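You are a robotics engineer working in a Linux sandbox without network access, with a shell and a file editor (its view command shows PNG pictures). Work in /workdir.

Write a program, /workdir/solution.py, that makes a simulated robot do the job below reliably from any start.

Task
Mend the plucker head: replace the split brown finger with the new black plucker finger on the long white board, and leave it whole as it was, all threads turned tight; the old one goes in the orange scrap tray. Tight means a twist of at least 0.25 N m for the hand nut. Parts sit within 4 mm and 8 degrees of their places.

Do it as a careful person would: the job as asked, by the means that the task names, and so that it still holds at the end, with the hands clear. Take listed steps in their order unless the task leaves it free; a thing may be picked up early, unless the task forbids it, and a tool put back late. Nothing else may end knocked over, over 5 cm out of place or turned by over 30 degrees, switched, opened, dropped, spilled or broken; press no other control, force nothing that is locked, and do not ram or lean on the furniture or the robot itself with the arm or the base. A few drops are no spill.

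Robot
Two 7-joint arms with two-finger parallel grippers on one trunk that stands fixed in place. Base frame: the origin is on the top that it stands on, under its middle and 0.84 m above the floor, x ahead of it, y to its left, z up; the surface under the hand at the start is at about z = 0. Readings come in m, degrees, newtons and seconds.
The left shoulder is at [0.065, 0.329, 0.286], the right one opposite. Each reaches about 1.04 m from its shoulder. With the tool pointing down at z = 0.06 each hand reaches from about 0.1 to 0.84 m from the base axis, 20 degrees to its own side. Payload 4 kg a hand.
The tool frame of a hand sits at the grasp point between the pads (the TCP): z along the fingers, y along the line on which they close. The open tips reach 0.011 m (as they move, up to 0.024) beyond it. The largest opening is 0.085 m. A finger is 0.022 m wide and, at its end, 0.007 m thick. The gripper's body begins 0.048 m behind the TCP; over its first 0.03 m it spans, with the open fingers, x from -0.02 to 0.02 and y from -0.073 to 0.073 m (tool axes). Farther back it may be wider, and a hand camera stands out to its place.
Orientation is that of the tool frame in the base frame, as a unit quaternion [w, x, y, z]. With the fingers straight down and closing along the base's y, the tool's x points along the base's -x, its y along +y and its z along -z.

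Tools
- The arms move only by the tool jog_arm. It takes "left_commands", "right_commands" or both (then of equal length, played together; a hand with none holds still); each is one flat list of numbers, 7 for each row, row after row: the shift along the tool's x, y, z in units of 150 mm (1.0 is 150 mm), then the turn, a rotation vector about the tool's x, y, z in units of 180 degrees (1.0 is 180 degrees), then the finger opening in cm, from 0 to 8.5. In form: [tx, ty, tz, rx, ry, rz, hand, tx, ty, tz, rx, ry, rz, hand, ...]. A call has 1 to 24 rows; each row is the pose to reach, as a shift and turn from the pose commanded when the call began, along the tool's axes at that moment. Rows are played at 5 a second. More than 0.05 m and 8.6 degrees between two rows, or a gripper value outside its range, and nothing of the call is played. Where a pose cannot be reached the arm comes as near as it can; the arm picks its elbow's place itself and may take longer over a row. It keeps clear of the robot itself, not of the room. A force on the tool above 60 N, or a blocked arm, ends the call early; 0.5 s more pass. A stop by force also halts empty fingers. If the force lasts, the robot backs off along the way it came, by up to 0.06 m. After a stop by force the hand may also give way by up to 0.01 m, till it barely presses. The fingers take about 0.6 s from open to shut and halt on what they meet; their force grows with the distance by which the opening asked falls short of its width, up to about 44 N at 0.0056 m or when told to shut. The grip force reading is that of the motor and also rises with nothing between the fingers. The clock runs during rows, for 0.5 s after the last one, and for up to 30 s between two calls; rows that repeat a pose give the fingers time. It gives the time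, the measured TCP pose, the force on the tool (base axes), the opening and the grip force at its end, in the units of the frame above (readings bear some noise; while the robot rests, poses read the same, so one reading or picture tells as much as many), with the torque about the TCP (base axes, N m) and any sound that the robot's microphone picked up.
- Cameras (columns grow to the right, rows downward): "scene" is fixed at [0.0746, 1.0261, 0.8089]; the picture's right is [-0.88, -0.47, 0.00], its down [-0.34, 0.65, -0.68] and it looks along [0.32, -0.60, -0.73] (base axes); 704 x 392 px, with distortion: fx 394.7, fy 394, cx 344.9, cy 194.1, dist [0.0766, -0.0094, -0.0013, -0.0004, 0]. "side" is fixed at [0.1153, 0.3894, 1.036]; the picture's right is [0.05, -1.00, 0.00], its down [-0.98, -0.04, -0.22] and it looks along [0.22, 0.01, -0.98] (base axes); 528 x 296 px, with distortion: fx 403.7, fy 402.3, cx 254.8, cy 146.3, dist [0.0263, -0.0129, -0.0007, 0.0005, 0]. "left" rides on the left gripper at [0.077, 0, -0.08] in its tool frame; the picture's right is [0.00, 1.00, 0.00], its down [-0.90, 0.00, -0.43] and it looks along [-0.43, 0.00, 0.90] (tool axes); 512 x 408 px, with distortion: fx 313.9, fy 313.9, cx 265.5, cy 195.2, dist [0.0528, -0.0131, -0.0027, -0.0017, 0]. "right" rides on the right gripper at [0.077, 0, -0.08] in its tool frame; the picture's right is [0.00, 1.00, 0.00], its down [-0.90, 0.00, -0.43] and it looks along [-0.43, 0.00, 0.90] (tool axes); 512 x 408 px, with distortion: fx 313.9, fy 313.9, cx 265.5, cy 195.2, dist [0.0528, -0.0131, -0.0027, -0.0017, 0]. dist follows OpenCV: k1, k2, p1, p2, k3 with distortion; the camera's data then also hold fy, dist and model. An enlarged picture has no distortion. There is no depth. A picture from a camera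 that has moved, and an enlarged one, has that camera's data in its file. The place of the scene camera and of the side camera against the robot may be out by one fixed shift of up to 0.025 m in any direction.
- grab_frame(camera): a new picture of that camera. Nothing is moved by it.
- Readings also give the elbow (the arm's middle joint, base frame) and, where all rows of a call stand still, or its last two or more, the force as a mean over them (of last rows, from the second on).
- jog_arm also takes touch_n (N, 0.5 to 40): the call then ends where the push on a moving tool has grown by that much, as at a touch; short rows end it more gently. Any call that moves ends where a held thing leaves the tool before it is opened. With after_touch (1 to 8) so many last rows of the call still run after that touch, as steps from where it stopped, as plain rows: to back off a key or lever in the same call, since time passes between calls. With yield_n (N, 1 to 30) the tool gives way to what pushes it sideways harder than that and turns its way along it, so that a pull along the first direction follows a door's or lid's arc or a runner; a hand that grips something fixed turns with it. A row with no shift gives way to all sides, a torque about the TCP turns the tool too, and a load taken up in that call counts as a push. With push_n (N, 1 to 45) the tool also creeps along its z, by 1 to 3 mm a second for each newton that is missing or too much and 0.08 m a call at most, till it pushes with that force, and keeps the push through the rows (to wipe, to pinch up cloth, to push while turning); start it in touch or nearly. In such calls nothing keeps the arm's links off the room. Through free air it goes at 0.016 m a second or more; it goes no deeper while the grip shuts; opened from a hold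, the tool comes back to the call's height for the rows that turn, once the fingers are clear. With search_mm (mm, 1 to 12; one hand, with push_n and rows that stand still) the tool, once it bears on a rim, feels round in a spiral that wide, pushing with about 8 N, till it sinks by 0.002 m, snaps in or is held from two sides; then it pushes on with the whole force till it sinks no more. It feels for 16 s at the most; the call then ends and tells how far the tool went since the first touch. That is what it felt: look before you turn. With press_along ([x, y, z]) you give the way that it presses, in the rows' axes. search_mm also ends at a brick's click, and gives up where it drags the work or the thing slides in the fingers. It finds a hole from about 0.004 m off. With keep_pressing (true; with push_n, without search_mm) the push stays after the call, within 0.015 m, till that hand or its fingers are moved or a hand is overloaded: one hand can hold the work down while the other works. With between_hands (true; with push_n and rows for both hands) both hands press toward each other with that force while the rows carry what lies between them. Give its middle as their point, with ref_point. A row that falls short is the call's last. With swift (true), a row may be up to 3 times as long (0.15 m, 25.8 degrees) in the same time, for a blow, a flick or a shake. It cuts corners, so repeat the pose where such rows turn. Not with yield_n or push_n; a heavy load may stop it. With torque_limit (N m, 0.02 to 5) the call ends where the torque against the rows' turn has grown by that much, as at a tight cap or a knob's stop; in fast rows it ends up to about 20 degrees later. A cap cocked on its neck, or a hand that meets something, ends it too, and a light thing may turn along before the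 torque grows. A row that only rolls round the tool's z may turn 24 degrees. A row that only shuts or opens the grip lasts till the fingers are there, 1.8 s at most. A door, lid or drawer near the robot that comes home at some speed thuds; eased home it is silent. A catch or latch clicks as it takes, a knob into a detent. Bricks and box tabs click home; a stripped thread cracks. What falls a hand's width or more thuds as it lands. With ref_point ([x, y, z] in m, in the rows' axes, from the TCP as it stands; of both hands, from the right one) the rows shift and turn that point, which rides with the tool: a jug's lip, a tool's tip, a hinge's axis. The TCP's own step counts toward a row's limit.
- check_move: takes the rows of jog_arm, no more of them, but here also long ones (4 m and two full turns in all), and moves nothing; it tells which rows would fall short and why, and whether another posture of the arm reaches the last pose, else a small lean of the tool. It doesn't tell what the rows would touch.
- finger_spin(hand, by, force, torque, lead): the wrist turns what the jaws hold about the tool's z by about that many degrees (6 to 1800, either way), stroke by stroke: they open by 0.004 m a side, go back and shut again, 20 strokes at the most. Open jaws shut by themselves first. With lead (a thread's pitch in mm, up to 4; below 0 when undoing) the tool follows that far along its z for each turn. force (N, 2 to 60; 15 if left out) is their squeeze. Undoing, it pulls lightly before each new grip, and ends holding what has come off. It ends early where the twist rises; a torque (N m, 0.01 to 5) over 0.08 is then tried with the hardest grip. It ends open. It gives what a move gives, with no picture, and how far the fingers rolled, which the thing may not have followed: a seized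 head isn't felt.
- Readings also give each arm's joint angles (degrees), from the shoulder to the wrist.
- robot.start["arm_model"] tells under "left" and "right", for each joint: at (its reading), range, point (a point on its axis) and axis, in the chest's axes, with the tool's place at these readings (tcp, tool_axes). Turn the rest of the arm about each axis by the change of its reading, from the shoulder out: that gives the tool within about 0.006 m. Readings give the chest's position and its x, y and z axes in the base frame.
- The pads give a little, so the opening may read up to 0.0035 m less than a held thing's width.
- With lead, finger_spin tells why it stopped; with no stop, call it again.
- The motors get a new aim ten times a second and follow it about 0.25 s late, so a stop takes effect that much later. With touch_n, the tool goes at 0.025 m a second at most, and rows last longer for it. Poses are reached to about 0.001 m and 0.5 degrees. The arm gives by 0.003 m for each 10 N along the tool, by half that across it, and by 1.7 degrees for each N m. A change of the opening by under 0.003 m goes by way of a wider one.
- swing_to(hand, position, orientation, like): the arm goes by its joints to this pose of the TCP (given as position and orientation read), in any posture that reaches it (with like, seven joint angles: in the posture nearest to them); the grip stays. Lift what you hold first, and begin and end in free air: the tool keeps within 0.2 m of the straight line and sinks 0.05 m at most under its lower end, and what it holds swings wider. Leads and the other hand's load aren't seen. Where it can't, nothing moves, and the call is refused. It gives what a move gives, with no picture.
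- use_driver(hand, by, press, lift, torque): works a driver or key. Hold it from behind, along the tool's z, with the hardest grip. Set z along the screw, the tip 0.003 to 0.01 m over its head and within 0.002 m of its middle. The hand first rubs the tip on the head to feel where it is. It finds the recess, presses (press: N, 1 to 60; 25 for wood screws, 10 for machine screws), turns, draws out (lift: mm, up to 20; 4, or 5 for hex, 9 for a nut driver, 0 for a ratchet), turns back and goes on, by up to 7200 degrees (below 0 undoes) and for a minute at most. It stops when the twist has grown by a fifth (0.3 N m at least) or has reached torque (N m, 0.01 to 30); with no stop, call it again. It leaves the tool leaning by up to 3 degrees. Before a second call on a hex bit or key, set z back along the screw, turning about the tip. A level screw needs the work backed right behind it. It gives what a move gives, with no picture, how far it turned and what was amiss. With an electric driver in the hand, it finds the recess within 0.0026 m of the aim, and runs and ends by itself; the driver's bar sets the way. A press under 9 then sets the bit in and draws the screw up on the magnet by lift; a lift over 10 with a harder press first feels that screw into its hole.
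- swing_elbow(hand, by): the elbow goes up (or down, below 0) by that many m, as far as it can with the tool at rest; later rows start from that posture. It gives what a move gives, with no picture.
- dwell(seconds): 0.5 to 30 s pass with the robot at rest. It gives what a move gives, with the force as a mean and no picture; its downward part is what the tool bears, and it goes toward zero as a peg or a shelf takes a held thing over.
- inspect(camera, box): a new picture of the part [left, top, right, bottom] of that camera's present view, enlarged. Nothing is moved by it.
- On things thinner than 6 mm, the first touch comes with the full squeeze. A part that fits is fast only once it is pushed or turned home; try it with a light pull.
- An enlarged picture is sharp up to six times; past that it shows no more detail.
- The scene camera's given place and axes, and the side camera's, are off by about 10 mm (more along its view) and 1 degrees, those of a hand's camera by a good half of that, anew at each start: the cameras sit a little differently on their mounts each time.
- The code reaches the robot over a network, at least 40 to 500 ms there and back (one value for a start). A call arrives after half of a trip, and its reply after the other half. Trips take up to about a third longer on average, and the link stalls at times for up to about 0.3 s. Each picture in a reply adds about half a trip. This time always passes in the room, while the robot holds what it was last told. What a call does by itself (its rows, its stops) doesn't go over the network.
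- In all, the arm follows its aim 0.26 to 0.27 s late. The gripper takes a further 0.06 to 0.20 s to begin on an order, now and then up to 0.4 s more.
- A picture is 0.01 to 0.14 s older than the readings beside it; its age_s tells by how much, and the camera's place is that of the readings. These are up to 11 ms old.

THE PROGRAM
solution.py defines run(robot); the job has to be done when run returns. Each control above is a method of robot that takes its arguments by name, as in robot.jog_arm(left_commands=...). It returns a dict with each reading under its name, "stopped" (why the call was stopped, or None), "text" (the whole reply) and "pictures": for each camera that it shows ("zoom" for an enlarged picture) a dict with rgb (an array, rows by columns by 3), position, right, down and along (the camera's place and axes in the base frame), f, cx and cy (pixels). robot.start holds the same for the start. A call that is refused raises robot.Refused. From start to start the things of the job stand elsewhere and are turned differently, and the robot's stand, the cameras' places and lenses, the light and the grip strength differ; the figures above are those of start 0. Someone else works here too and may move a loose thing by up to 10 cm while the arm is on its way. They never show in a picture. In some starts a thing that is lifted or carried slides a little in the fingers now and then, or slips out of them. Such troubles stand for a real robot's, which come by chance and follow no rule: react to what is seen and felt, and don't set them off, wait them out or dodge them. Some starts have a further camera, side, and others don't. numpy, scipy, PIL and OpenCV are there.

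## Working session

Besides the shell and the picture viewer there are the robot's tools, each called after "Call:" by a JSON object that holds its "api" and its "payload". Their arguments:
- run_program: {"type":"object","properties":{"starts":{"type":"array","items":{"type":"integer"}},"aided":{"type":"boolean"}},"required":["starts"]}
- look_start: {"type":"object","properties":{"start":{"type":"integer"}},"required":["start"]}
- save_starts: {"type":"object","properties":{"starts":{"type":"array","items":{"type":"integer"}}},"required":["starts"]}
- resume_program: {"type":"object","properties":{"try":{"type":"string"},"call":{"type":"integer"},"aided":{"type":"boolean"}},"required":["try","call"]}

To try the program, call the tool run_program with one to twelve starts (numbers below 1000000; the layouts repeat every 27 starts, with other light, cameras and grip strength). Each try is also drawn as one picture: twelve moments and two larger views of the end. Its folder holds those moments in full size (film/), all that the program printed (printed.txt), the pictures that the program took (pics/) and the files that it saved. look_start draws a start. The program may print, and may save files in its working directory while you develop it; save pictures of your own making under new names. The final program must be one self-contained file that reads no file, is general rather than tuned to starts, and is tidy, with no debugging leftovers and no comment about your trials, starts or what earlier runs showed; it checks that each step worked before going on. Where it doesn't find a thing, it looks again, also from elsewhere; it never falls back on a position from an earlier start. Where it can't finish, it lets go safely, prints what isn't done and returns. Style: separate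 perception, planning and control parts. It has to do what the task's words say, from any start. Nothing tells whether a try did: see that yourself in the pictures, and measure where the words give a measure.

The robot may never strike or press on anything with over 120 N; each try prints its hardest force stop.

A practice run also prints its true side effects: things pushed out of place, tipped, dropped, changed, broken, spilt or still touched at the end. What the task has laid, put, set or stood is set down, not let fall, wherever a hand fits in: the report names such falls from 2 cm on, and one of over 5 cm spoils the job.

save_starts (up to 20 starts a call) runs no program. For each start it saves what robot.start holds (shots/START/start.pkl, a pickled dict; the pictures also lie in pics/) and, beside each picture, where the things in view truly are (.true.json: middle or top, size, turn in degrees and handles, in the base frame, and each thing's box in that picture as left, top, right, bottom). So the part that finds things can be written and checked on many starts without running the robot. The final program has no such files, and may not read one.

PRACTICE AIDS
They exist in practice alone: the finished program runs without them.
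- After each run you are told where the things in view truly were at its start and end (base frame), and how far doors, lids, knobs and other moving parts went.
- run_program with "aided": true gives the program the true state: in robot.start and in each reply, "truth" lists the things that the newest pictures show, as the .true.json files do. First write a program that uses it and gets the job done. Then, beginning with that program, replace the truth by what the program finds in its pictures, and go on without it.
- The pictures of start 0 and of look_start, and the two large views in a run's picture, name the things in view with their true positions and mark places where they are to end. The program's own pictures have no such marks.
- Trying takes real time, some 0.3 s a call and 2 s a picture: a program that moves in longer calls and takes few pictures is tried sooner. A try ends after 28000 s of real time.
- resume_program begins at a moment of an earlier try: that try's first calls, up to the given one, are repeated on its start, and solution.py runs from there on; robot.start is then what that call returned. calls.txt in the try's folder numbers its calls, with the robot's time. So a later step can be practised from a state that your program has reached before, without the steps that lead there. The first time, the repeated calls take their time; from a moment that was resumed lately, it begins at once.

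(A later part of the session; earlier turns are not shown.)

View /workdir/tmp/m3.png

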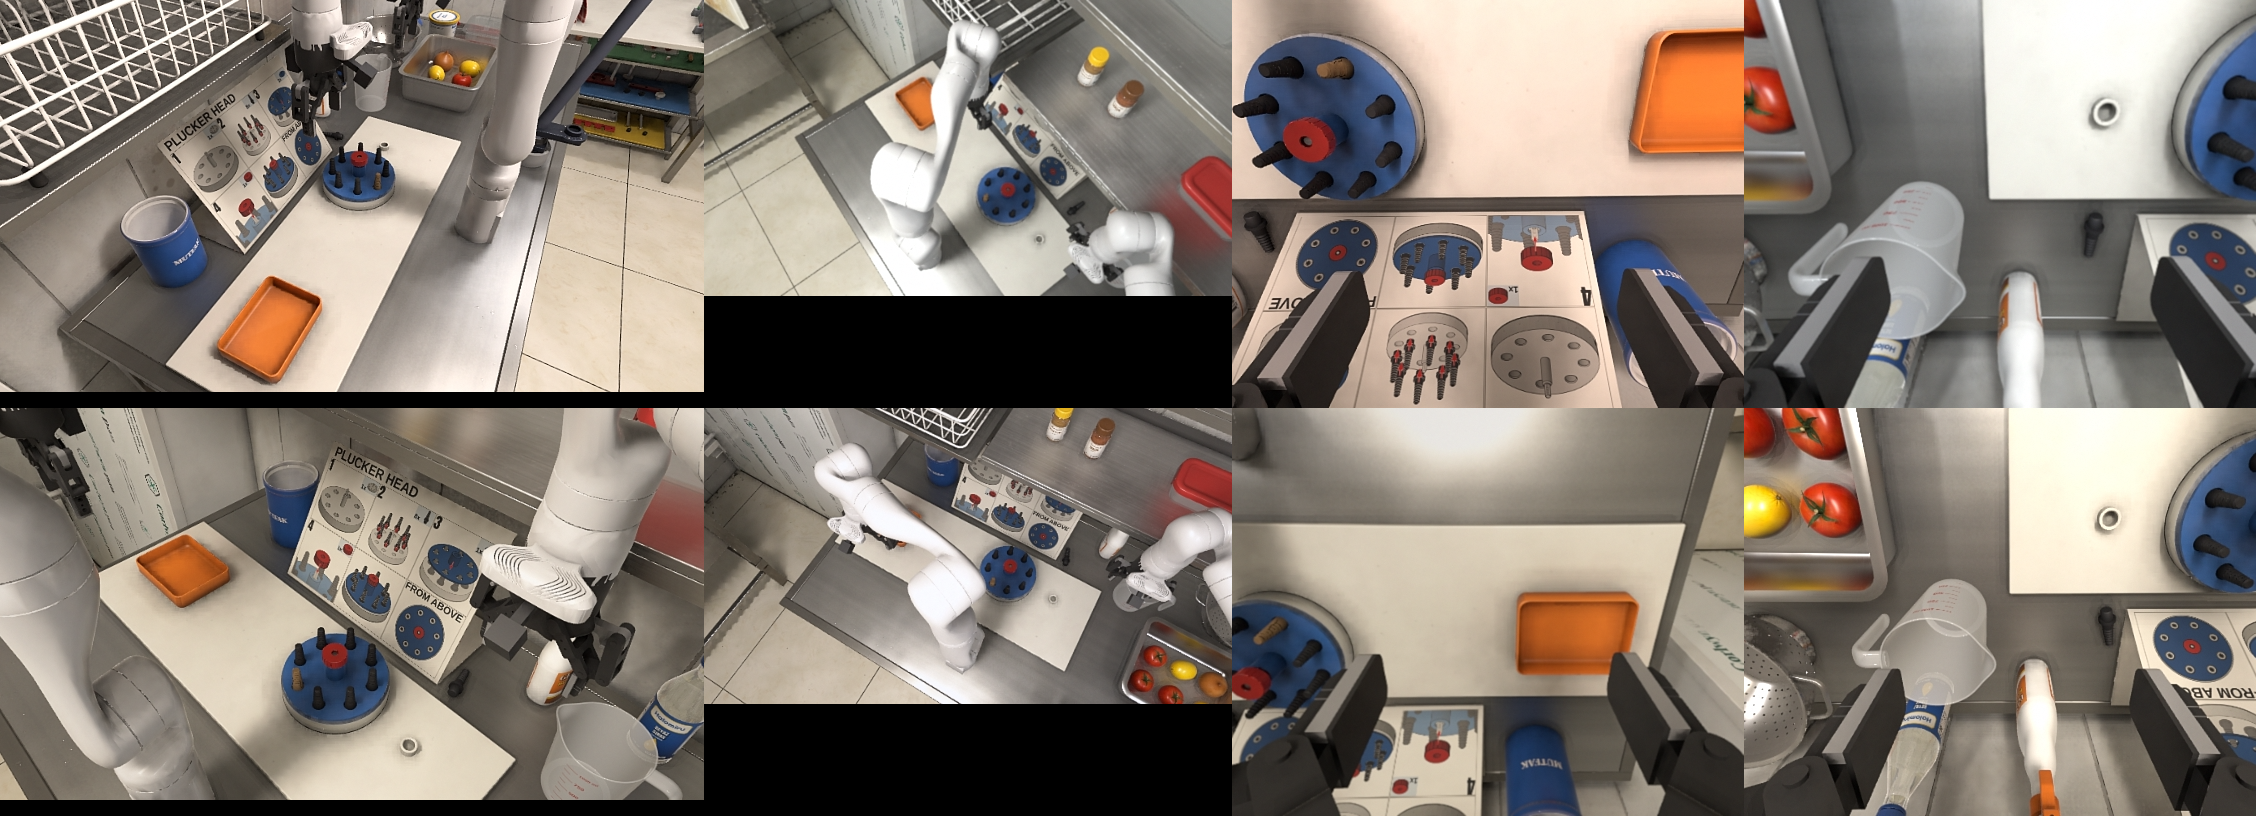

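View /workdir/tmp/m4.png

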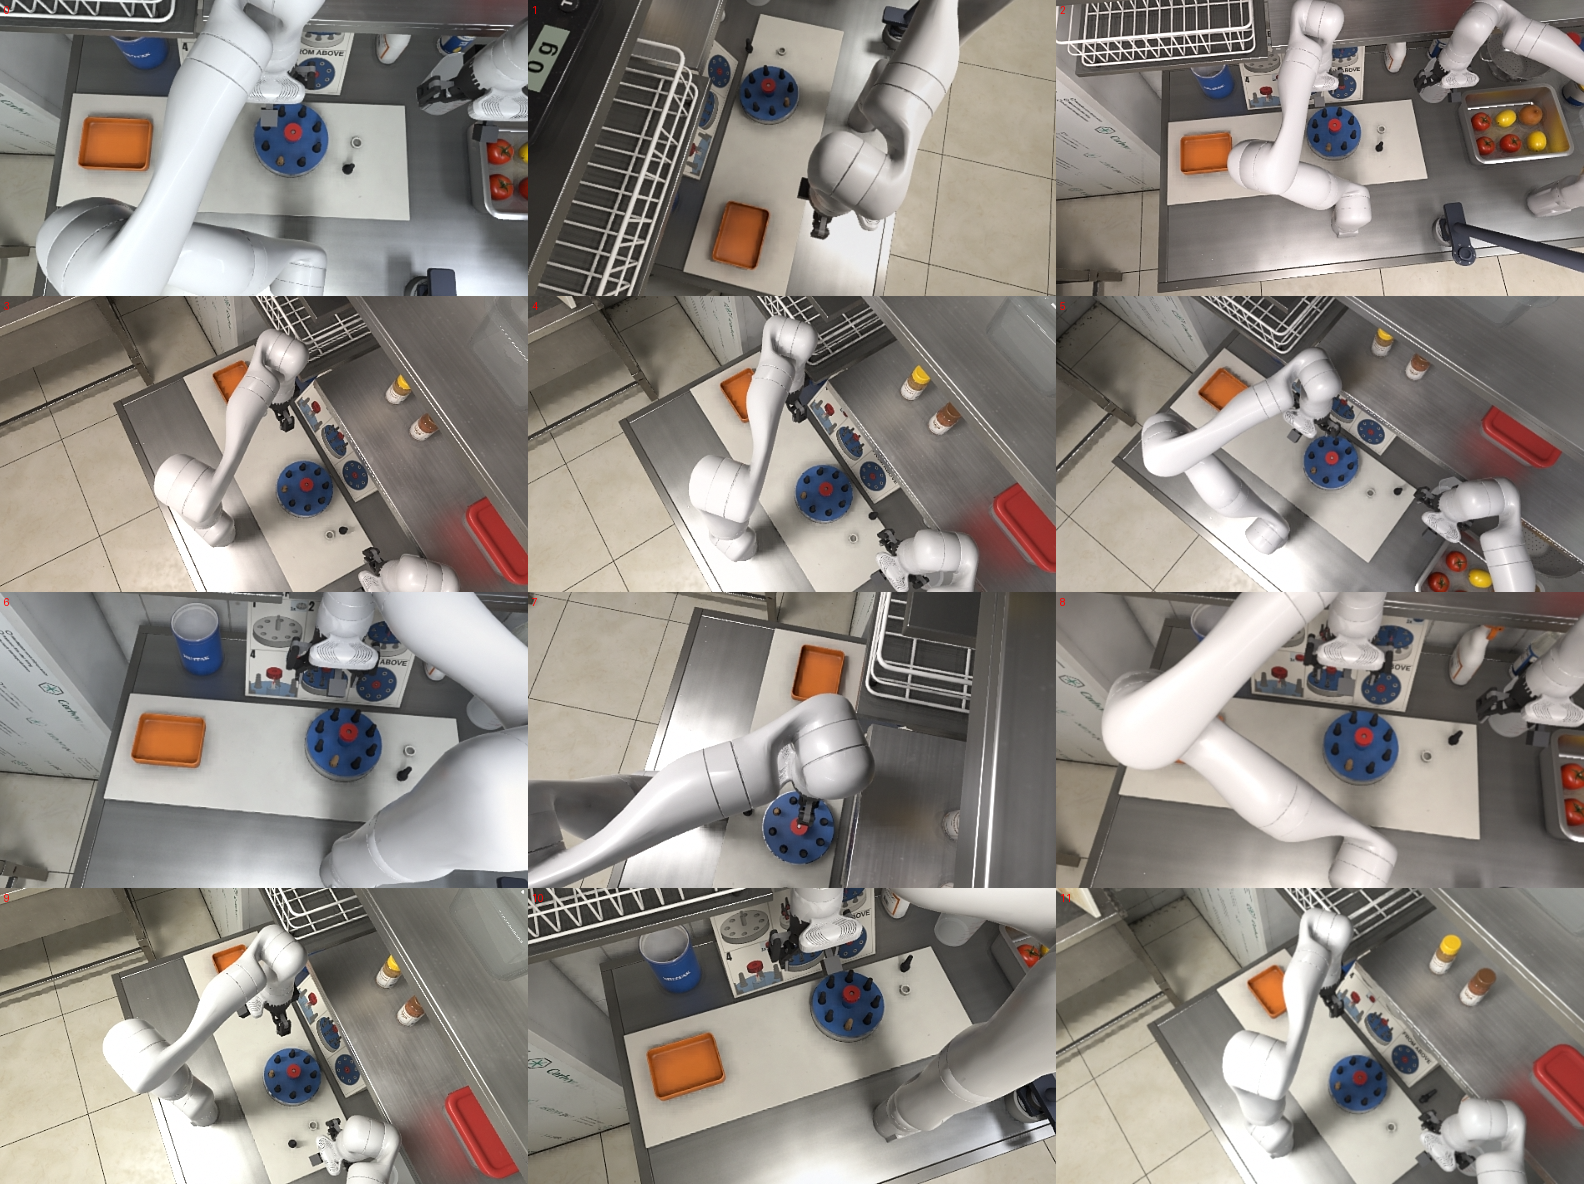

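```bash
cd /workdir; cat > lib0.py <<'E'
import numpy as np, cv2, pickle
from scipy.spatial.transform import Rotation as Rot
DOWN=np.array([[-1.,0,0],[0,1,0],[0,0,-1]])
def down(yaw=0,pitch=0):
    return Rot.from_euler('z',yaw,degrees=True).as_matrix()@Rot.from_euler('y',pitch,degrees=True).as_matrix()@DOWN
class Arm:
    def __init__(s,robot,side):
        s.robot=robot; s.side=side; s.last=robot.start; s.grip=min(8.5,robot.start[side+'_gripper_width']*100)
    @property
    def p(s): return np.array(s.last[s.side+'_position'])
    @property
    def R(s):
        w,x,y,z=s.last[s.side+'_orientation']; return Rot.from_quat([x,y,z,w]).as_matrix()
    @property
    def F(s): return np.array(s.last[s.side+'_ft_force'])
    def rows(s,p,R,step=0.04,turn=8,grip=None):
        p0,R0=s.p,s.R
        d=R0.T@(np.array(p)-p0); rv=Rot.from_matrix(R0.T@R).as_rotvec(degrees=True)
        n=int(max(1,np.ceil(np.linalg.norm(d)/step),np.ceil(np.linalg.norm(rv)/turn)))
        g=s.grip if grip is None else grip
        return [[*(d*k/n/0.15),*(rv*k/n/180),g] for k in range(1,n+1)]
    def jog(s,rows,**kw):
        s.last=s.robot.jog_arm(**{s.side+'_commands':[float(v) for r in rows for v in r]},**kw); s.grip=rows[-1][6]
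        return s.last
    def go(s,p,R=None,step=0.04,turn=8,grip=None,**kw):
        R=s.R if R is None else R
        while True:
            rows=s.rows(p,R,step,turn,grip)
            r=s.jog(rows[:24],**kw)
            if len(rows)<=24 or r['stopped']: break
        s.log('go',np.round(p,4)); return r
    def hand(s,w,n=1):
        r=s.jog([[0,0,0,0,0,0,w]]*n); s.log('hand',w); return r
    def log(s,*a):
        r=s.last; k=s.side
        print(*a,'| t',r['t'],'p',r[k+'_position'],'q',r[k+'_orientation'],'F',r[k+'_ft_force'],'M',r[k+'_moment'],'w',r[k+'_gripper_width'],'gf',r[k+'_finger_force'],'J',r.get(k+'_joint angles'),'stop',r['stopped'])
def save(name,obj): pickle.dump(obj,open(name+'.pkl','wb'))
E
cat > ex.py <<'E'
def run(robot):
    L=Arm(robot,'left')
    out={}
    r=L.go([0.33,0.33,0.30],down(0)); print(r['text']); print(r.keys(), r['pictures'].keys())
    out['a']=robot.grab_frame(camera='left'); print(out['a']['text'],out['a'].keys())
    r=L.go([0.36,0.36,0.30],down(0,-20))
    out['b']=robot.grab_frame(camera='left')
    out['b1']=robot.inspect(camera='left',box=[100,60,430,330]); print(out['b1']['text'])
    L.go([0.37,0.33,0.19],down(0))
    out['c']=robot.grab_frame(camera='left')
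    out['c1']=robot.inspect(camera='left',box=[166,80,366,240])
    L.go([0.37,0.33,0.25],down(0))
    L.go([0.30,0.52,0.16],down(-90,0))
    L.go([0.33,0.48,0.11],down(-90,-35))
    out['d']=robot.grab_frame(camera='left')
    out['d1']=robot.inspect(camera='left',box=[166,80,366,240])
    L.go([0.30,0.52,0.2],down(-90,0))
    save('out',out)
E
cat lib0.py ex.py > solution.py
```

```text
(no output)
```

Call:
{"api": "run_program", "payload": {"starts": [0], "aided": true}}

```text
start 0: the program ran to its end; ended at 11 s after 14 calls; force stops 0; side effects: none; picture: runs/003_start0/film.png
truly, at the start (base frame, m): black plucker finger middle [0.396, 0.267, 0.064], turned -90.0 degrees; black plucker finger middle [0.433, 0.304, 0.064], turned -90.0 degrees; black plucker finger middle [0.433, 0.356, 0.064], turned -90.0 degrees; black plucker finger middle [0.396, 0.393, 0.064], turned -90.0 degrees; black plucker finger middle [0.344, 0.393, 0.064], turned -90.0 degrees; black plucker finger middle [0.299, 0.186, 0.049], turned -97.0 degrees; black plucker finger middle [0.307, 0.304, 0.064], turned -90.0 degrees; black plucker finger middle [0.344, 0.267, 0.064], turned -90.0 degrees; finger plate middle [0.37, 0.33, 0.069], turned -90.0 degrees; hand nut middle [0.37, 0.33, 0.1], turned -90.0 degrees; split brown finger middle [0.307, 0.356, 0.064], turned -90.0 degrees; plucker scrap top [0.34, 0.77, 0.018], turned -90.0 degrees; spice jar middle [0.58, 0.37, 0.54], turned -90.0 degrees; spray bottle trigger middle [0.613, 0.07, 0.225], turned to -0.0 degrees (shut 0.0, open 20.0); measuring jug middle [0.51, -0.07, 0.073], turned -90.0 degrees; plucker hub middle [0.37, 0.33, 0.061], turned -90.0 degrees
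truly, at the end (base frame, m): black plucker finger middle [0.396, 0.267, 0.064], turned -90.0 degrees; black plucker finger middle [0.433, 0.304, 0.064], turned -90.0 degrees; black plucker finger middle [0.433, 0.356, 0.064], turned -90.0 degrees; black plucker finger middle [0.396, 0.393, 0.064], turned -90.0 degrees; black plucker finger middle [0.344, 0.393, 0.064], turned -90.0 degrees; black plucker finger middle [0.299, 0.186, 0.049], turned -97.0 degrees; black plucker finger middle [0.307, 0.304, 0.064], turned -90.0 degrees; black plucker finger middle [0.344, 0.267, 0.064], turned -90.0 degrees; finger plate middle [0.37, 0.33, 0.069], turned -90.0 degrees; hand nut middle [0.37, 0.33, 0.1], turned -90.0 degrees; split brown finger middle [0.307, 0.356, 0.064], turned -90.0 degrees; plucker scrap top [0.34, 0.77, 0.018], turned -90.0 degrees; long white board middle [0.33, 0.47, 0.014], turned -90.0 degrees; plucker hub middle [0.37, 0.33, 0.061], turned -90.0 degrees; spray bottle trigger middle [0.613, 0.07, 0.225], turned to -0.0 degrees (shut 0.0, open 20.0); plucker head leaflet middle [0.606, 0.407, 0.133], turned -91.0 degrees
truly, parts that move: spray bottle trigger turns from 0 (shut) to 20 (open) degrees: -0 at the start, -0 to -0 on the way, -0 at the end
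orientation: [0.001, 0.0, 1.0, 0.003]
left_ft_force: [-0.6, 0.2, 1.1]
left_moment: [-0.01, -0.02, 0.03]
left_gripper_width: 0.0852
left_finger_force: 0.1
left_joint angles: [96.0, -28.9, 65.2, 113.1, 26.7, 81.0, 141.6]
left_elbow: [0.0909, 0.5247, 0.6611]
right_position: [0.3693, 0.0716, 0.3426]
right_orientation: [0.0, 0.0, 1.0, 0.0]
right_ft_force: [-0.6, 0.3, -0.2]
right_moment: [-0.03, 0.0, 0.01]
right_gripper_width: 0.0854
right_finger_force: 0.1
right_joint angles: [56.3, 27.1, 7.3, 64.4, -3.3, 88.6, 130.2]
right_elbow: [0.1702, -0.1733, 0.6604]
left joints allow a turn about the tool's z of: [80.0, -350.0]
chest position: [-0.0, 0.0001, 0.2856]
chest axes: [[1.0, 0.0, 0.0], [0.0, 1.0, 0.0], [0.0, 0.0, 1.0]]
dict_keys(['stopped', 'text', 't', 'left_position', 'left_orientation', 'left_ft_force', 'left_moment', 'left_gripper_width', 'left_finger_force', 'left_joint angles', 'left_elbow', 'right_position', 'right_orientation', 'right_ft_force', 'right_moment', 'right_gripper_width', 'right_finger_force', 'right_joint angles', 'right_elbow', "left joints allow a turn about the tool's z of", 'chest position', 'chest axes', 'truth', 'pictures']) dict_keys([])
taken dict_keys(['stopped', 'text', 'taken', 'truth', 'pictures'])
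go [0.36 0.36 0.3 ] | t 2.8 p [0.3594, 0.3602, 0.2998] q [0.171, 0.001, 0.985, -0.003] F [-0.9, 0.8, -0.5] M [0.0, 0.0, -0.01] w 0.0852 gf 0.1 J [80.1, -36.3, 48.3, 124.1, 40.2, 68.2, 135.1] stop None
1.53 times; it has an f, cx and cy of its own
go [0.37 0.33 0.19] | t 4.7 p [0.3707, 0.3291, 0.189] q [0.001, -0.001, 1.0, 0.0] F [0.4, 0.3, 0.2] M [0.01, 0.0, 0.03] w 0.0852 gf 0.0 J [116.5, -32.9, 92.8, 122.2, 38.0, 61.9, 136.6] stop None
go [0.37 0.33 0.25] | t 6.3 p [0.3692, 0.3299, 0.2505] q [0.004, -0.001, 1.0, 0.0] F [0.0, -0.1, -0.2] M [0.04, -0.03, -0.01] w 0.0852 gf 0.0 J [108.5, -29.9, 82.0, 115.3, 31.6, 71.7, 141.5] stop None
go [0.3  0.52 0.16] | t 8.8 p [0.3217, 0.4611, 0.1878] q [0.0, 0.514, 0.858, -0.004] F [0.8, 0.0, -0.4] M [-0.02, 0.0, 0.02] w 0.0852 gf 0.1 J [110.7, -82.4, 48.8, 124.2, 57.0, 117.5, 175.6] stop None
go [0.33 0.48 0.11] | t 9.7 p [0.3209, 0.4604, 0.1871] q [-0.001, 0.514, 0.858, -0.003] F [0.1, 0.6, -0.4] M [0.03, -0.03, -0.02] w 0.0852 gf 0.0 J [110.8, -82.3, 49.0, 124.4, 57.0, 117.3, 175.3] stop None
go [0.3  0.52 0.2 ] | t 11.1 p [0.3201, 0.4599, 0.1869] q [-0.001, 0.517, 0.856, -0.004] F [0.1, -0.9, -0.8] M [0.0, 0.0, 0.04] w 0.0852 gf 0.1 J [110.8, -82.4, 48.8, 124.6, 56.8, 117.4, 175.6] stop None
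```

```bash
cd /workdir; ls -R runs/003_start0 | head -60; cat runs/003_start0/calls.txt | cut -c1-250; head -5 runs/003_start0/printed.txt
```

```text
runs/003_start0:
calls.txt
film
film.png
out.pkl
pics
printed.txt
solution.py

runs/003_start0/film:
00_0s.png
01_0s.png
02_5s.png
03_5s.png
04_5s.png
05_5s.png
06_10s.png
07_10s.png
08_10s.png
09_10s.png
10_11s.png
11_11s.png

runs/003_start0/pics:
000_left.json
000_left.png
000_right.json
000_right.png
000_scene.json
000_scene.png
000_side.json
000_side.png
002_left.json
002_left.png
004_left.json
004_left.png
005_zoom.json
005_zoom.png
007_left.json
007_left.png
008_zoom.json
008_zoom.png
013_left.json
013_left.png
014_zoom.json
014_zoom.png
1 1.2 s jog_arm
2 1.4 s grab_frame
3 2.8 s jog_arm
4 3.0 s grab_frame
5 3.2 s inspect
6 4.7 s jog_arm
7 4.9 s grab_frame
8 5.1 s inspect
9 6.3 s jog_arm
10 8.8 s jog_arm
11 9.7 s jog_arm
12 9.9 s grab_frame
13 10.1 s inspect
14 11.1 s jog_arm
go [0.33 0.33 0.3 ] | t 1.2 p [0.3305, 0.3305, 0.3007] q [0.001, 0.0, 1.0, 0.003] F [-0.6, 0.2, 1.1] M [-0.01, -0.02, 0.03] w 0.0852 gf 0.1 J [96.0, -28.9, 65.2, 113.1, 26.7, 81.0, 141.6] stop None
t: 1.2
left_position: [0.3305, 0.3305, 0.3007]
left_orientation: [0.001, 0.0, 1.0, 0.003]
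left_ft_force: [-0.6, 0.2, 1.1]
```

```bash
cd /workdir; cat > tile.py <<'E'
import sys
from PIL import Image, ImageDraw
out=sys.argv[1]; cols=int(sys.argv[2]); fs=sys.argv[3:]
ims=[Image.open(f).convert('RGB') for f in fs]
w,h=max(i.size[0] for i in ims),max(i.size[1] for i in ims)
M=Image.new('RGB',(w*cols,h*((len(ims)+cols-1)//cols)))
for i,(im,f) in enumerate(zip(ims,fs)):
    ImageDraw.Draw(im).text((4,4),f.split('/')[-1],fill=(255,0,255)); M.paste(im,((i%cols)*w,(i//cols)*h))
M.save(out); print(M.size)
E
cd runs/003_start0/pics; cat 005_zoom.json; python3 ../../../tile.py /workdir/tmp/a.png 3 002_left.png 004_left.png 005_zoom.png 007_left.png 008_zoom.png 013_left.png 014_zoom.png
```

```text
{"position": [0.2602, 0.3596, 0.3495], "right": [0.0004, 1.0, -0.0034], "down": [0.7066, 0.0022, 0.7076], "along": [0.7076, -0.0027, -0.7066], "f": 480.6, "cx": 256.1, "cy": 204.3, "age_s": 0.038}(1536, 1230)
```

View /workdir/tmp/a.png

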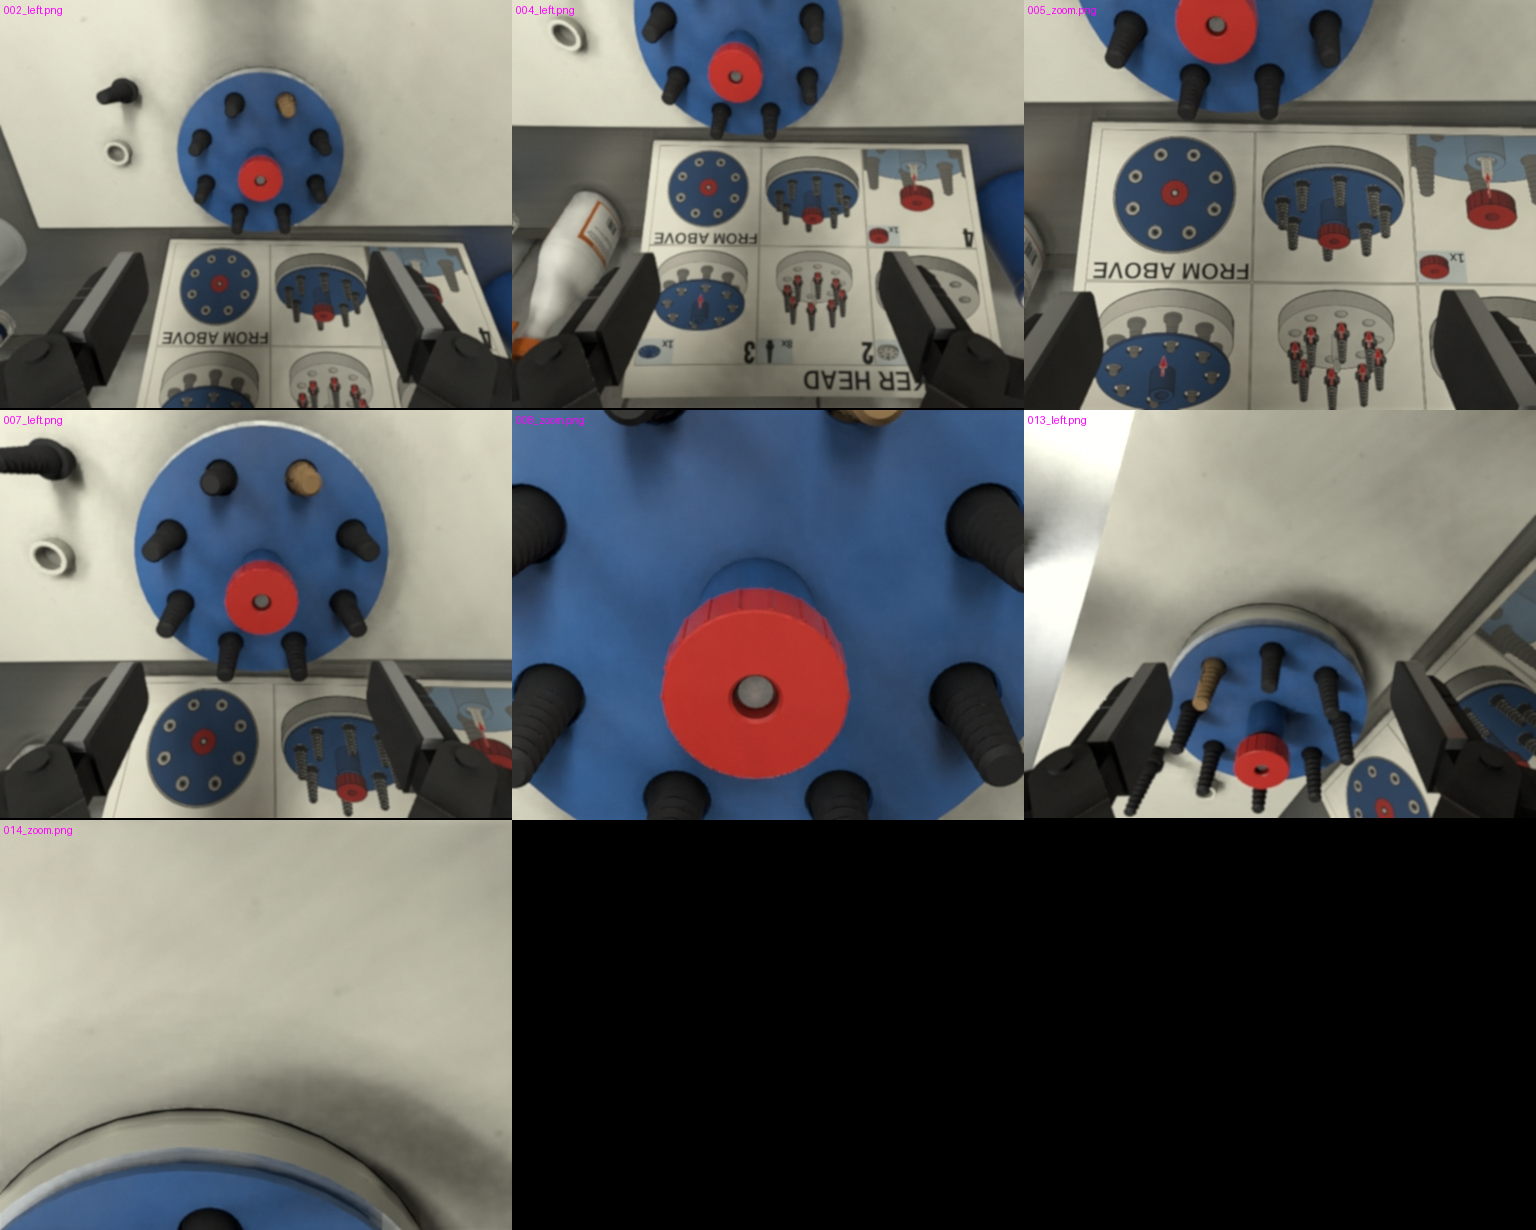

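```bash
cd /workdir; cat >> lib0.py <<'E'
def project(pic,P):
    d=np.array(P)-pic['position']; z=d@pic['along']
    return np.array([pic['cx']+pic['f']*(d@pic['right'])/z, pic['cy']+pic.get('fy',pic['f'])*(d@pic['down'])/z])
def zoom(robot,cam,P,half):
    pic=robot.grab_frame(camera=cam)['pictures'][cam]
    u,v=project(pic,P); h,w=pic['rgb'].shape[:2]
    hv=half*h/w
    u=np.clip(u,half,w-half); v=np.clip(v,hv,h-hv)
    return robot.inspect(camera=cam,box=[int(u-half),int(v-hv),int(u+half),int(v+hv)])['pictures']['zoom']
def truth(r,names=None):
    for t in r['truth']:
        if names is None or any(n in t['name'] for n in names): print('   T',t['name'],t.get('centre'),t.get('yaw'),t.get('tilt'))
E
cat > ex.py <<'E'
def run(robot):
    L=Arm(robot,'left')
    out={}
    print(type(robot.start['truth']), str(robot.start['truth'])[:300])
    L.go([0.36,0.40,0.33],down(0,-25))
    out['m1']=zoom(robot,'left',[0.63,0.41,0.18],110)
    L.go([0.33,0.33,0.25],down(20))
    L.go([0.36,0.14,0.20],down(90))
    L.go([0.30,0.15,0.13],down(90,-30))
    out['f1']=zoom(robot,'left',[0.299,0.186,0.049],70)
    out['f2']=zoom(robot,'left',[0.37,0.33,0.07],110)
    L.go([0.30,0.15,0.2],down(90))
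    L.go([0.37,0.33,0.2],down(90))
    L.go([0.37,0.33,0.113],down(90),grip=5.5,step=0.02)
    r=robot.finger_spin(hand='left',by=-720,lead=-1.5,force=30,torque=1.0); print(r['text']); L.last=r
    out['n1']=zoom(robot,'scene',[0.37,0.33,0.09],60)
    out['n2']=robot.grab_frame(camera='left')
    truth(out['n2'],['nut','plate','hub'])
    save('out',out)
E
cat lib0.py ex.py > solution.py
```

```text
(no output)
```

Call:
{"api": "run_program", "payload": {"starts": [0], "aided": true}}

```text
start 0: the program ran to its end; ended at 74 s after 17 calls; force stops 0; side effects: none; picture: runs/004_start0/film.png
truly, at the start (base frame, m): black plucker finger middle [0.396, 0.267, 0.064], turned -90.0 degrees; black plucker finger middle [0.433, 0.304, 0.064], turned -90.0 degrees; black plucker finger middle [0.433, 0.356, 0.064], turned -90.0 degrees; black plucker finger middle [0.396, 0.393, 0.064], turned -90.0 degrees; black plucker finger middle [0.344, 0.393, 0.064], turned -90.0 degrees; black plucker finger middle [0.299, 0.186, 0.049], turned -97.0 degrees; black plucker finger middle [0.307, 0.304, 0.064], turned -90.0 degrees; black plucker finger middle [0.344, 0.267, 0.064], turned -90.0 degrees; finger plate middle [0.37, 0.33, 0.069], turned -90.0 degrees; hand nut middle [0.37, 0.33, 0.1], turned -90.0 degrees; split brown finger middle [0.307, 0.356, 0.064], turned -90.0 degrees; plucker scrap top [0.34, 0.77, 0.018], turned -90.0 degrees; spice jar middle [0.58, 0.37, 0.54], turned -90.0 degrees; spray bottle trigger middle [0.613, 0.07, 0.225], turned to -0.0 degrees (shut 0.0, open 20.0); measuring jug middle [0.51, -0.07, 0.073], turned -90.0 degrees; plucker hub middle [0.37, 0.33, 0.061], turned -90.0 degrees
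truly, at the end (base frame, m): black plucker finger middle [0.396, 0.267, 0.064], turned -90.0 degrees; black plucker finger middle [0.433, 0.304, 0.064], turned -90.0 degrees; black plucker finger middle [0.433, 0.356, 0.064], turned -90.0 degrees; black plucker finger middle [0.396, 0.393, 0.064], turned -90.0 degrees; black plucker finger middle [0.344, 0.393, 0.064], turned -90.0 degrees; black plucker finger middle [0.299, 0.186, 0.049], turned -97.0 degrees; black plucker finger middle [0.307, 0.304, 0.064], turned -90.0 degrees; black plucker finger middle [0.344, 0.267, 0.064], turned -90.0 degrees; finger plate middle [0.37, 0.33, 0.069], turned -90.0 degrees; hand nut middle [0.37, 0.33, 0.103], turned -90.0 degrees; split brown finger middle [0.307, 0.356, 0.064], turned -90.0 degrees; plucker scrap top [0.34, 0.77, 0.018], turned -90.0 degrees; plucker hub middle [0.37, 0.33, 0.061], turned -90.0 degrees; long white board middle [0.33, 0.47, 0.014], turned -90.0 degrees; plucker head leaflet middle [0.606, 0.407, 0.133], turned -91.0 degrees; spray bottle trigger middle [0.613, 0.07, 0.225], turned to -0.0 degrees (shut 0.0, open 20.0)
truly, parts that move: spray bottle trigger turns from 0 (shut) to 20 (open) degrees: -0 at the start, -0 to -0 on the way, -0 at the end
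'centre': [0.433, 0.304, 0.064], 'size': [0.026, 0.026, 0.07], 'yaw': -90.0, 'tilt': 0, 'foot_top_z': [0.029, 0.09
go [0.36 0.4  0.33] | t 1.4 p [0.36, 0.4002, 0.3307] q [0.216, -0.002, 0.976, 0.0] F [-0.8, 0.1, 0.9] M [0.0, -0.03, 0.03] w 0.0852 gf 0.1 J [72.8, -41.7, 42.7, 122.0, 42.6, 71.7, 139.7] stop None
go [0.33 0.33 0.25] | t 3.4 p [0.3296, 0.3313, 0.2499] q [0.001, -0.172, 0.985, 0.002] F [-0.9, 0.8, -0.4] M [0.0, 0.0, -0.01] w 0.0852 gf 0.1 J [94.8, -23.0, 74.3, 120.6, 24.1, 68.0, 128.7] stop None
go [0.36 0.14 0.2 ] | t 5.8 p [0.3515, 0.1848, 0.2086] q [0.0, -0.603, 0.797, -0.029] F [-8.9, 13.0, 0.5] M [-2.01, -1.45, -0.34] w 0.0852 gf 0.1 J [146.7, -13.4, 115.4, 120.1, 13.8, 51.7, 66.9] stop None
go [0.3  0.15 0.13] | t 6.7 p [0.3514, 0.1849, 0.2086] q [0.001, -0.603, 0.797, -0.03] F [-9.6, 13.6, -0.6] M [-1.97, -1.39, -0.32] w 0.0852 gf 0.1 J [146.7, -13.3, 115.3, 120.1, 13.8, 51.6, 67.0] stop None
go [0.3  0.15 0.2 ] | t 8.5 p [0.3509, 0.1838, 0.2079] q [-0.001, -0.604, 0.796, -0.031] F [-8.7, 13.1, 1.0] M [-2.06, -1.48, -0.3] w 0.0852 gf 0.0 J [146.7, -13.4, 115.2, 120.3, 13.7, 51.4, 66.8] stop None
go [0.37 0.33 0.2 ] | t 10.2 p [0.3704, 0.328, 0.2094] q [-0.004, 0.709, -0.704, -0.032] F [0.4, 0.0, -0.3] M [0.0, 0.02, -0.01] w 0.0852 gf 0.0 J [133.5, -13.4, 125.3, 117.7, 15.9, 58.3, 72.9] stop None
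go [0.37  0.33  0.113] | t 11.8 p [0.37, 0.3297, 0.1131] q [0.0, 0.708, -0.707, -0.001] F [0.0, -0.8, 0.1] M [0.01, -0.01, -0.04] w 0.055 gf 0.0 J [140.6, -24.7, 134.0, 128.6, 29.6, 37.6, 61.7] stop None
t: 72.9
left_position: [0.3702, 0.3296, 0.1169]
left_orientation: [-0.003, 0.705, 0.709, 0.001]
left_ft_force: [0.0, 0.8, 0.5]
left_mean force: [0.03, 0.12, 0.05]
left_moment: [0.0, -0.01, 0.0]
left_gripper_width: 0.0587
left_finger_force: 0.0
left_joint angles: [138.1, -25.3, 129.9, 128.5, 31.8, 39.3, -121.3]
left_elbow: [0.2004, 0.4373, 0.667]
right_position: [0.3692, 0.0716, 0.3425]
right_orientation: [0.0, 0.0, 1.0, 0.0]
right_ft_force: [1.0, 0.1, 0.5]
right_mean force: [-0.14, -0.02, -0.05]
right_moment: [-0.01, -0.01, -0.02]
right_gripper_width: 0.0849
right_finger_force: 0.1
right_joint angles: [56.3, 27.1, 7.2, 64.4, -3.3, 88.7, 130.2]
right_elbow: [0.1718, -0.1758, 0.661]
chest position: [-0.0, 0.0001, 0.2856]
chest axes: [[1.0, 0.0, 0.0], [0.0, 1.0, 0.0], [0.0, 0.0, 1.0]]
fingers rolled: -720.0
strokes: 5
   T finger plate [0.37, 0.33, 0.069] -90.0 0
   T hand nut [0.37, 0.33, 0.103] -90.0 0
   T plucker hub [0.37, 0.33, 0.061] -90.0 0
```

```bash
cd /workdir/runs/004_start0/pics; ls; python3 ../../../tile.py /workdir/tmp/a.png 3 *zoom.png 017_left.png
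```

```text
000_left.json
000_left.png
000_right.json
000_right.png
000_scene.json
000_scene.png
000_side.json
000_side.png
002_left.json
002_left.png
003_zoom.json
003_zoom.png
008_left.json
008_left.png
009_zoom.json
009_zoom.png
010_left.json
010_left.png
011_zoom.json
011_zoom.png
018_scene.json
018_scene.png
019_zoom.json
019_zoom.png
020_left.json
020_left.pngTraceback (most recent call last):
  File "/workdir/runs/004_start0/pics/../../../tile.py", line 4, in <module>
    ims=[Image.open(f).convert('RGB') for f in fs]
         ~~~~~~~~~~^^^
    fp = builtins.open(filename, "rb")
FileNotFoundError: [Errno 2] No such file or directory: '017_left.png'
```

View /workdir/tmp/a.png

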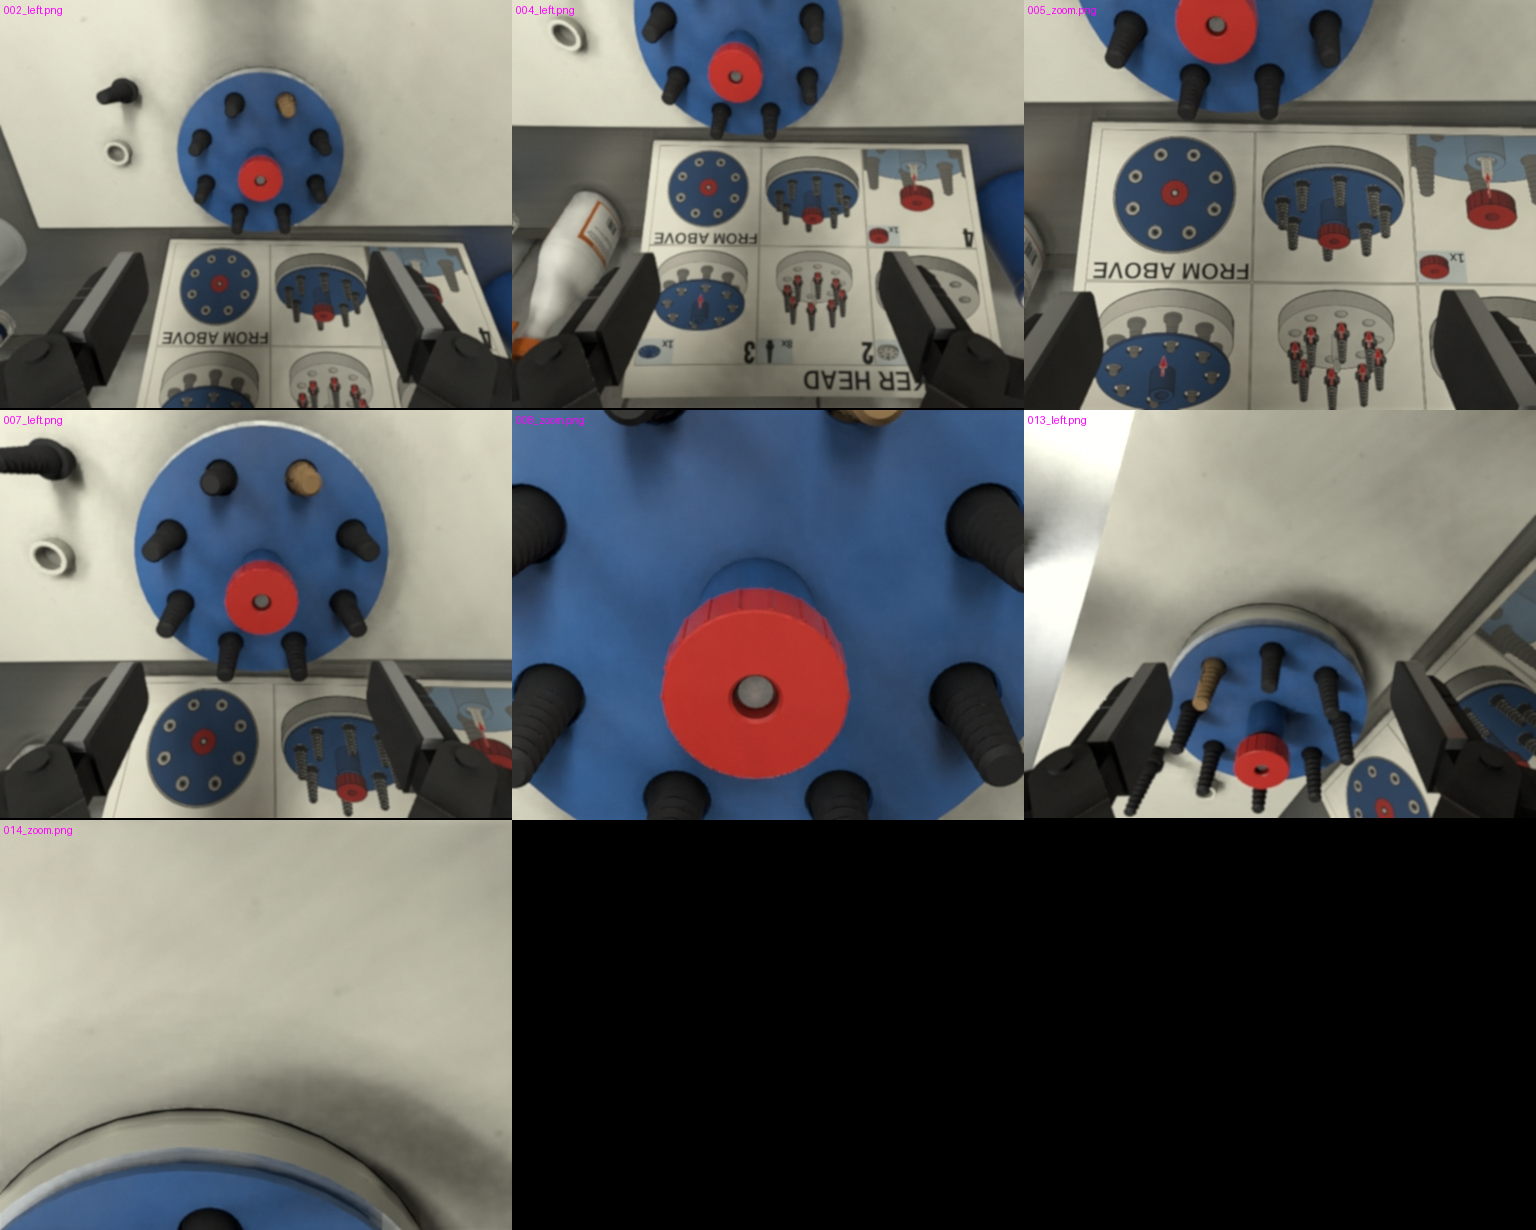

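View /workdir/runs/004_start0/film.png

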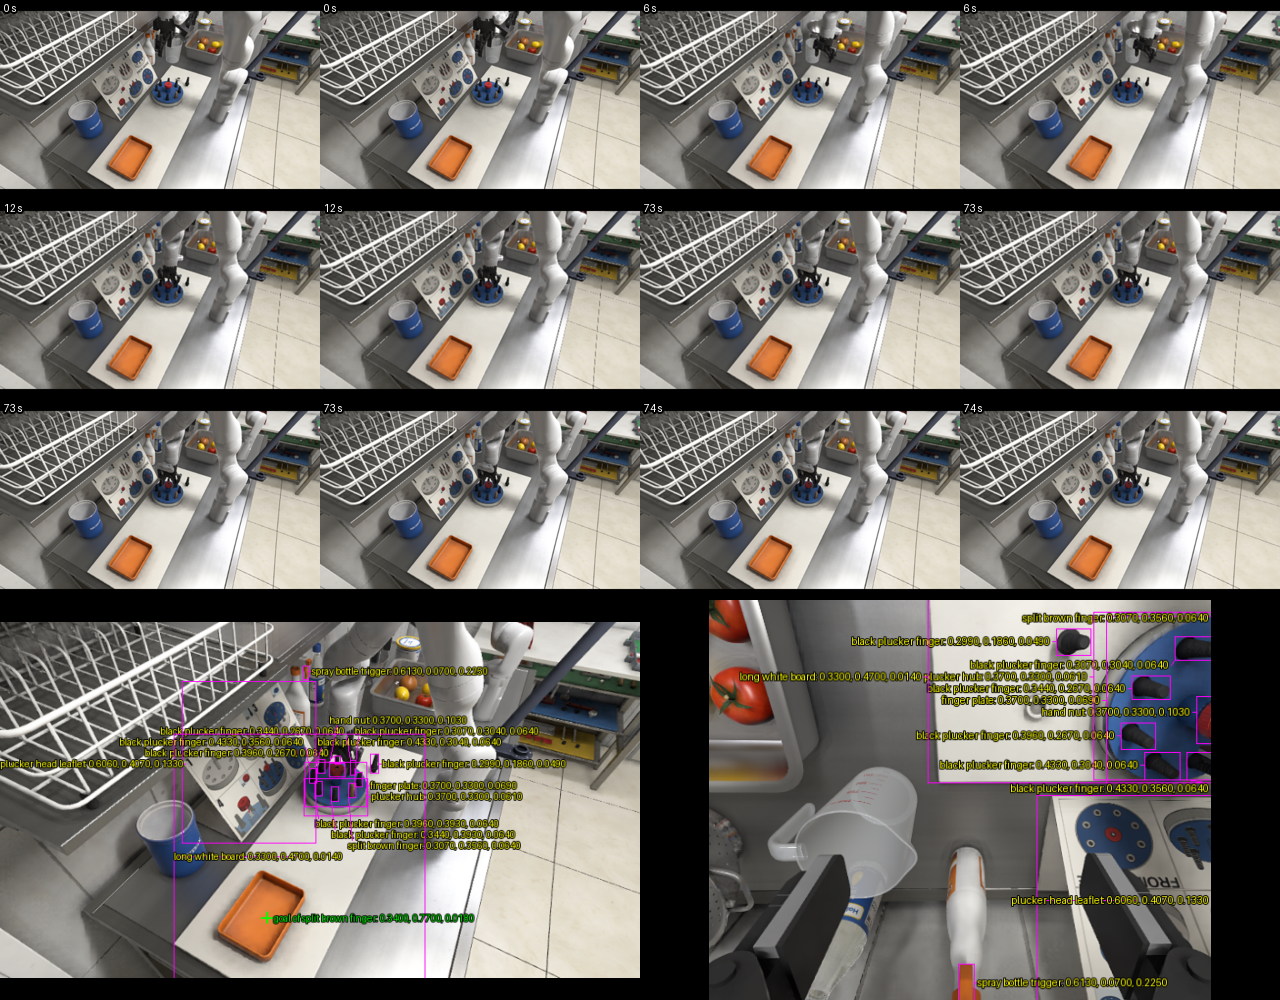

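```bash
cd /workdir/runs/004_start0/pics; python3 ../../../tile.py /workdir/tmp/a.png 3 *zoom.png 020_left.png; cat ../calls.txt
```

```text
(2112, 820)
1 1.4 s jog_arm
2 1.6 s grab_frame
3 1.9 s inspect
4 3.4 s jog_arm
5 5.8 s jog_arm
6 6.7 s jog_arm
7 6.9 s grab_frame
8 7.1 s inspect
9 7.3 s grab_frame
10 7.6 s inspect
11 8.5 s jog_arm
12 10.2 s jog_arm
13 11.8 s jog_arm
14 72.9 s finger_spin
15 73.1 s grab_frame
16 73.3 s inspect
17 73.6 s grab_frame
```

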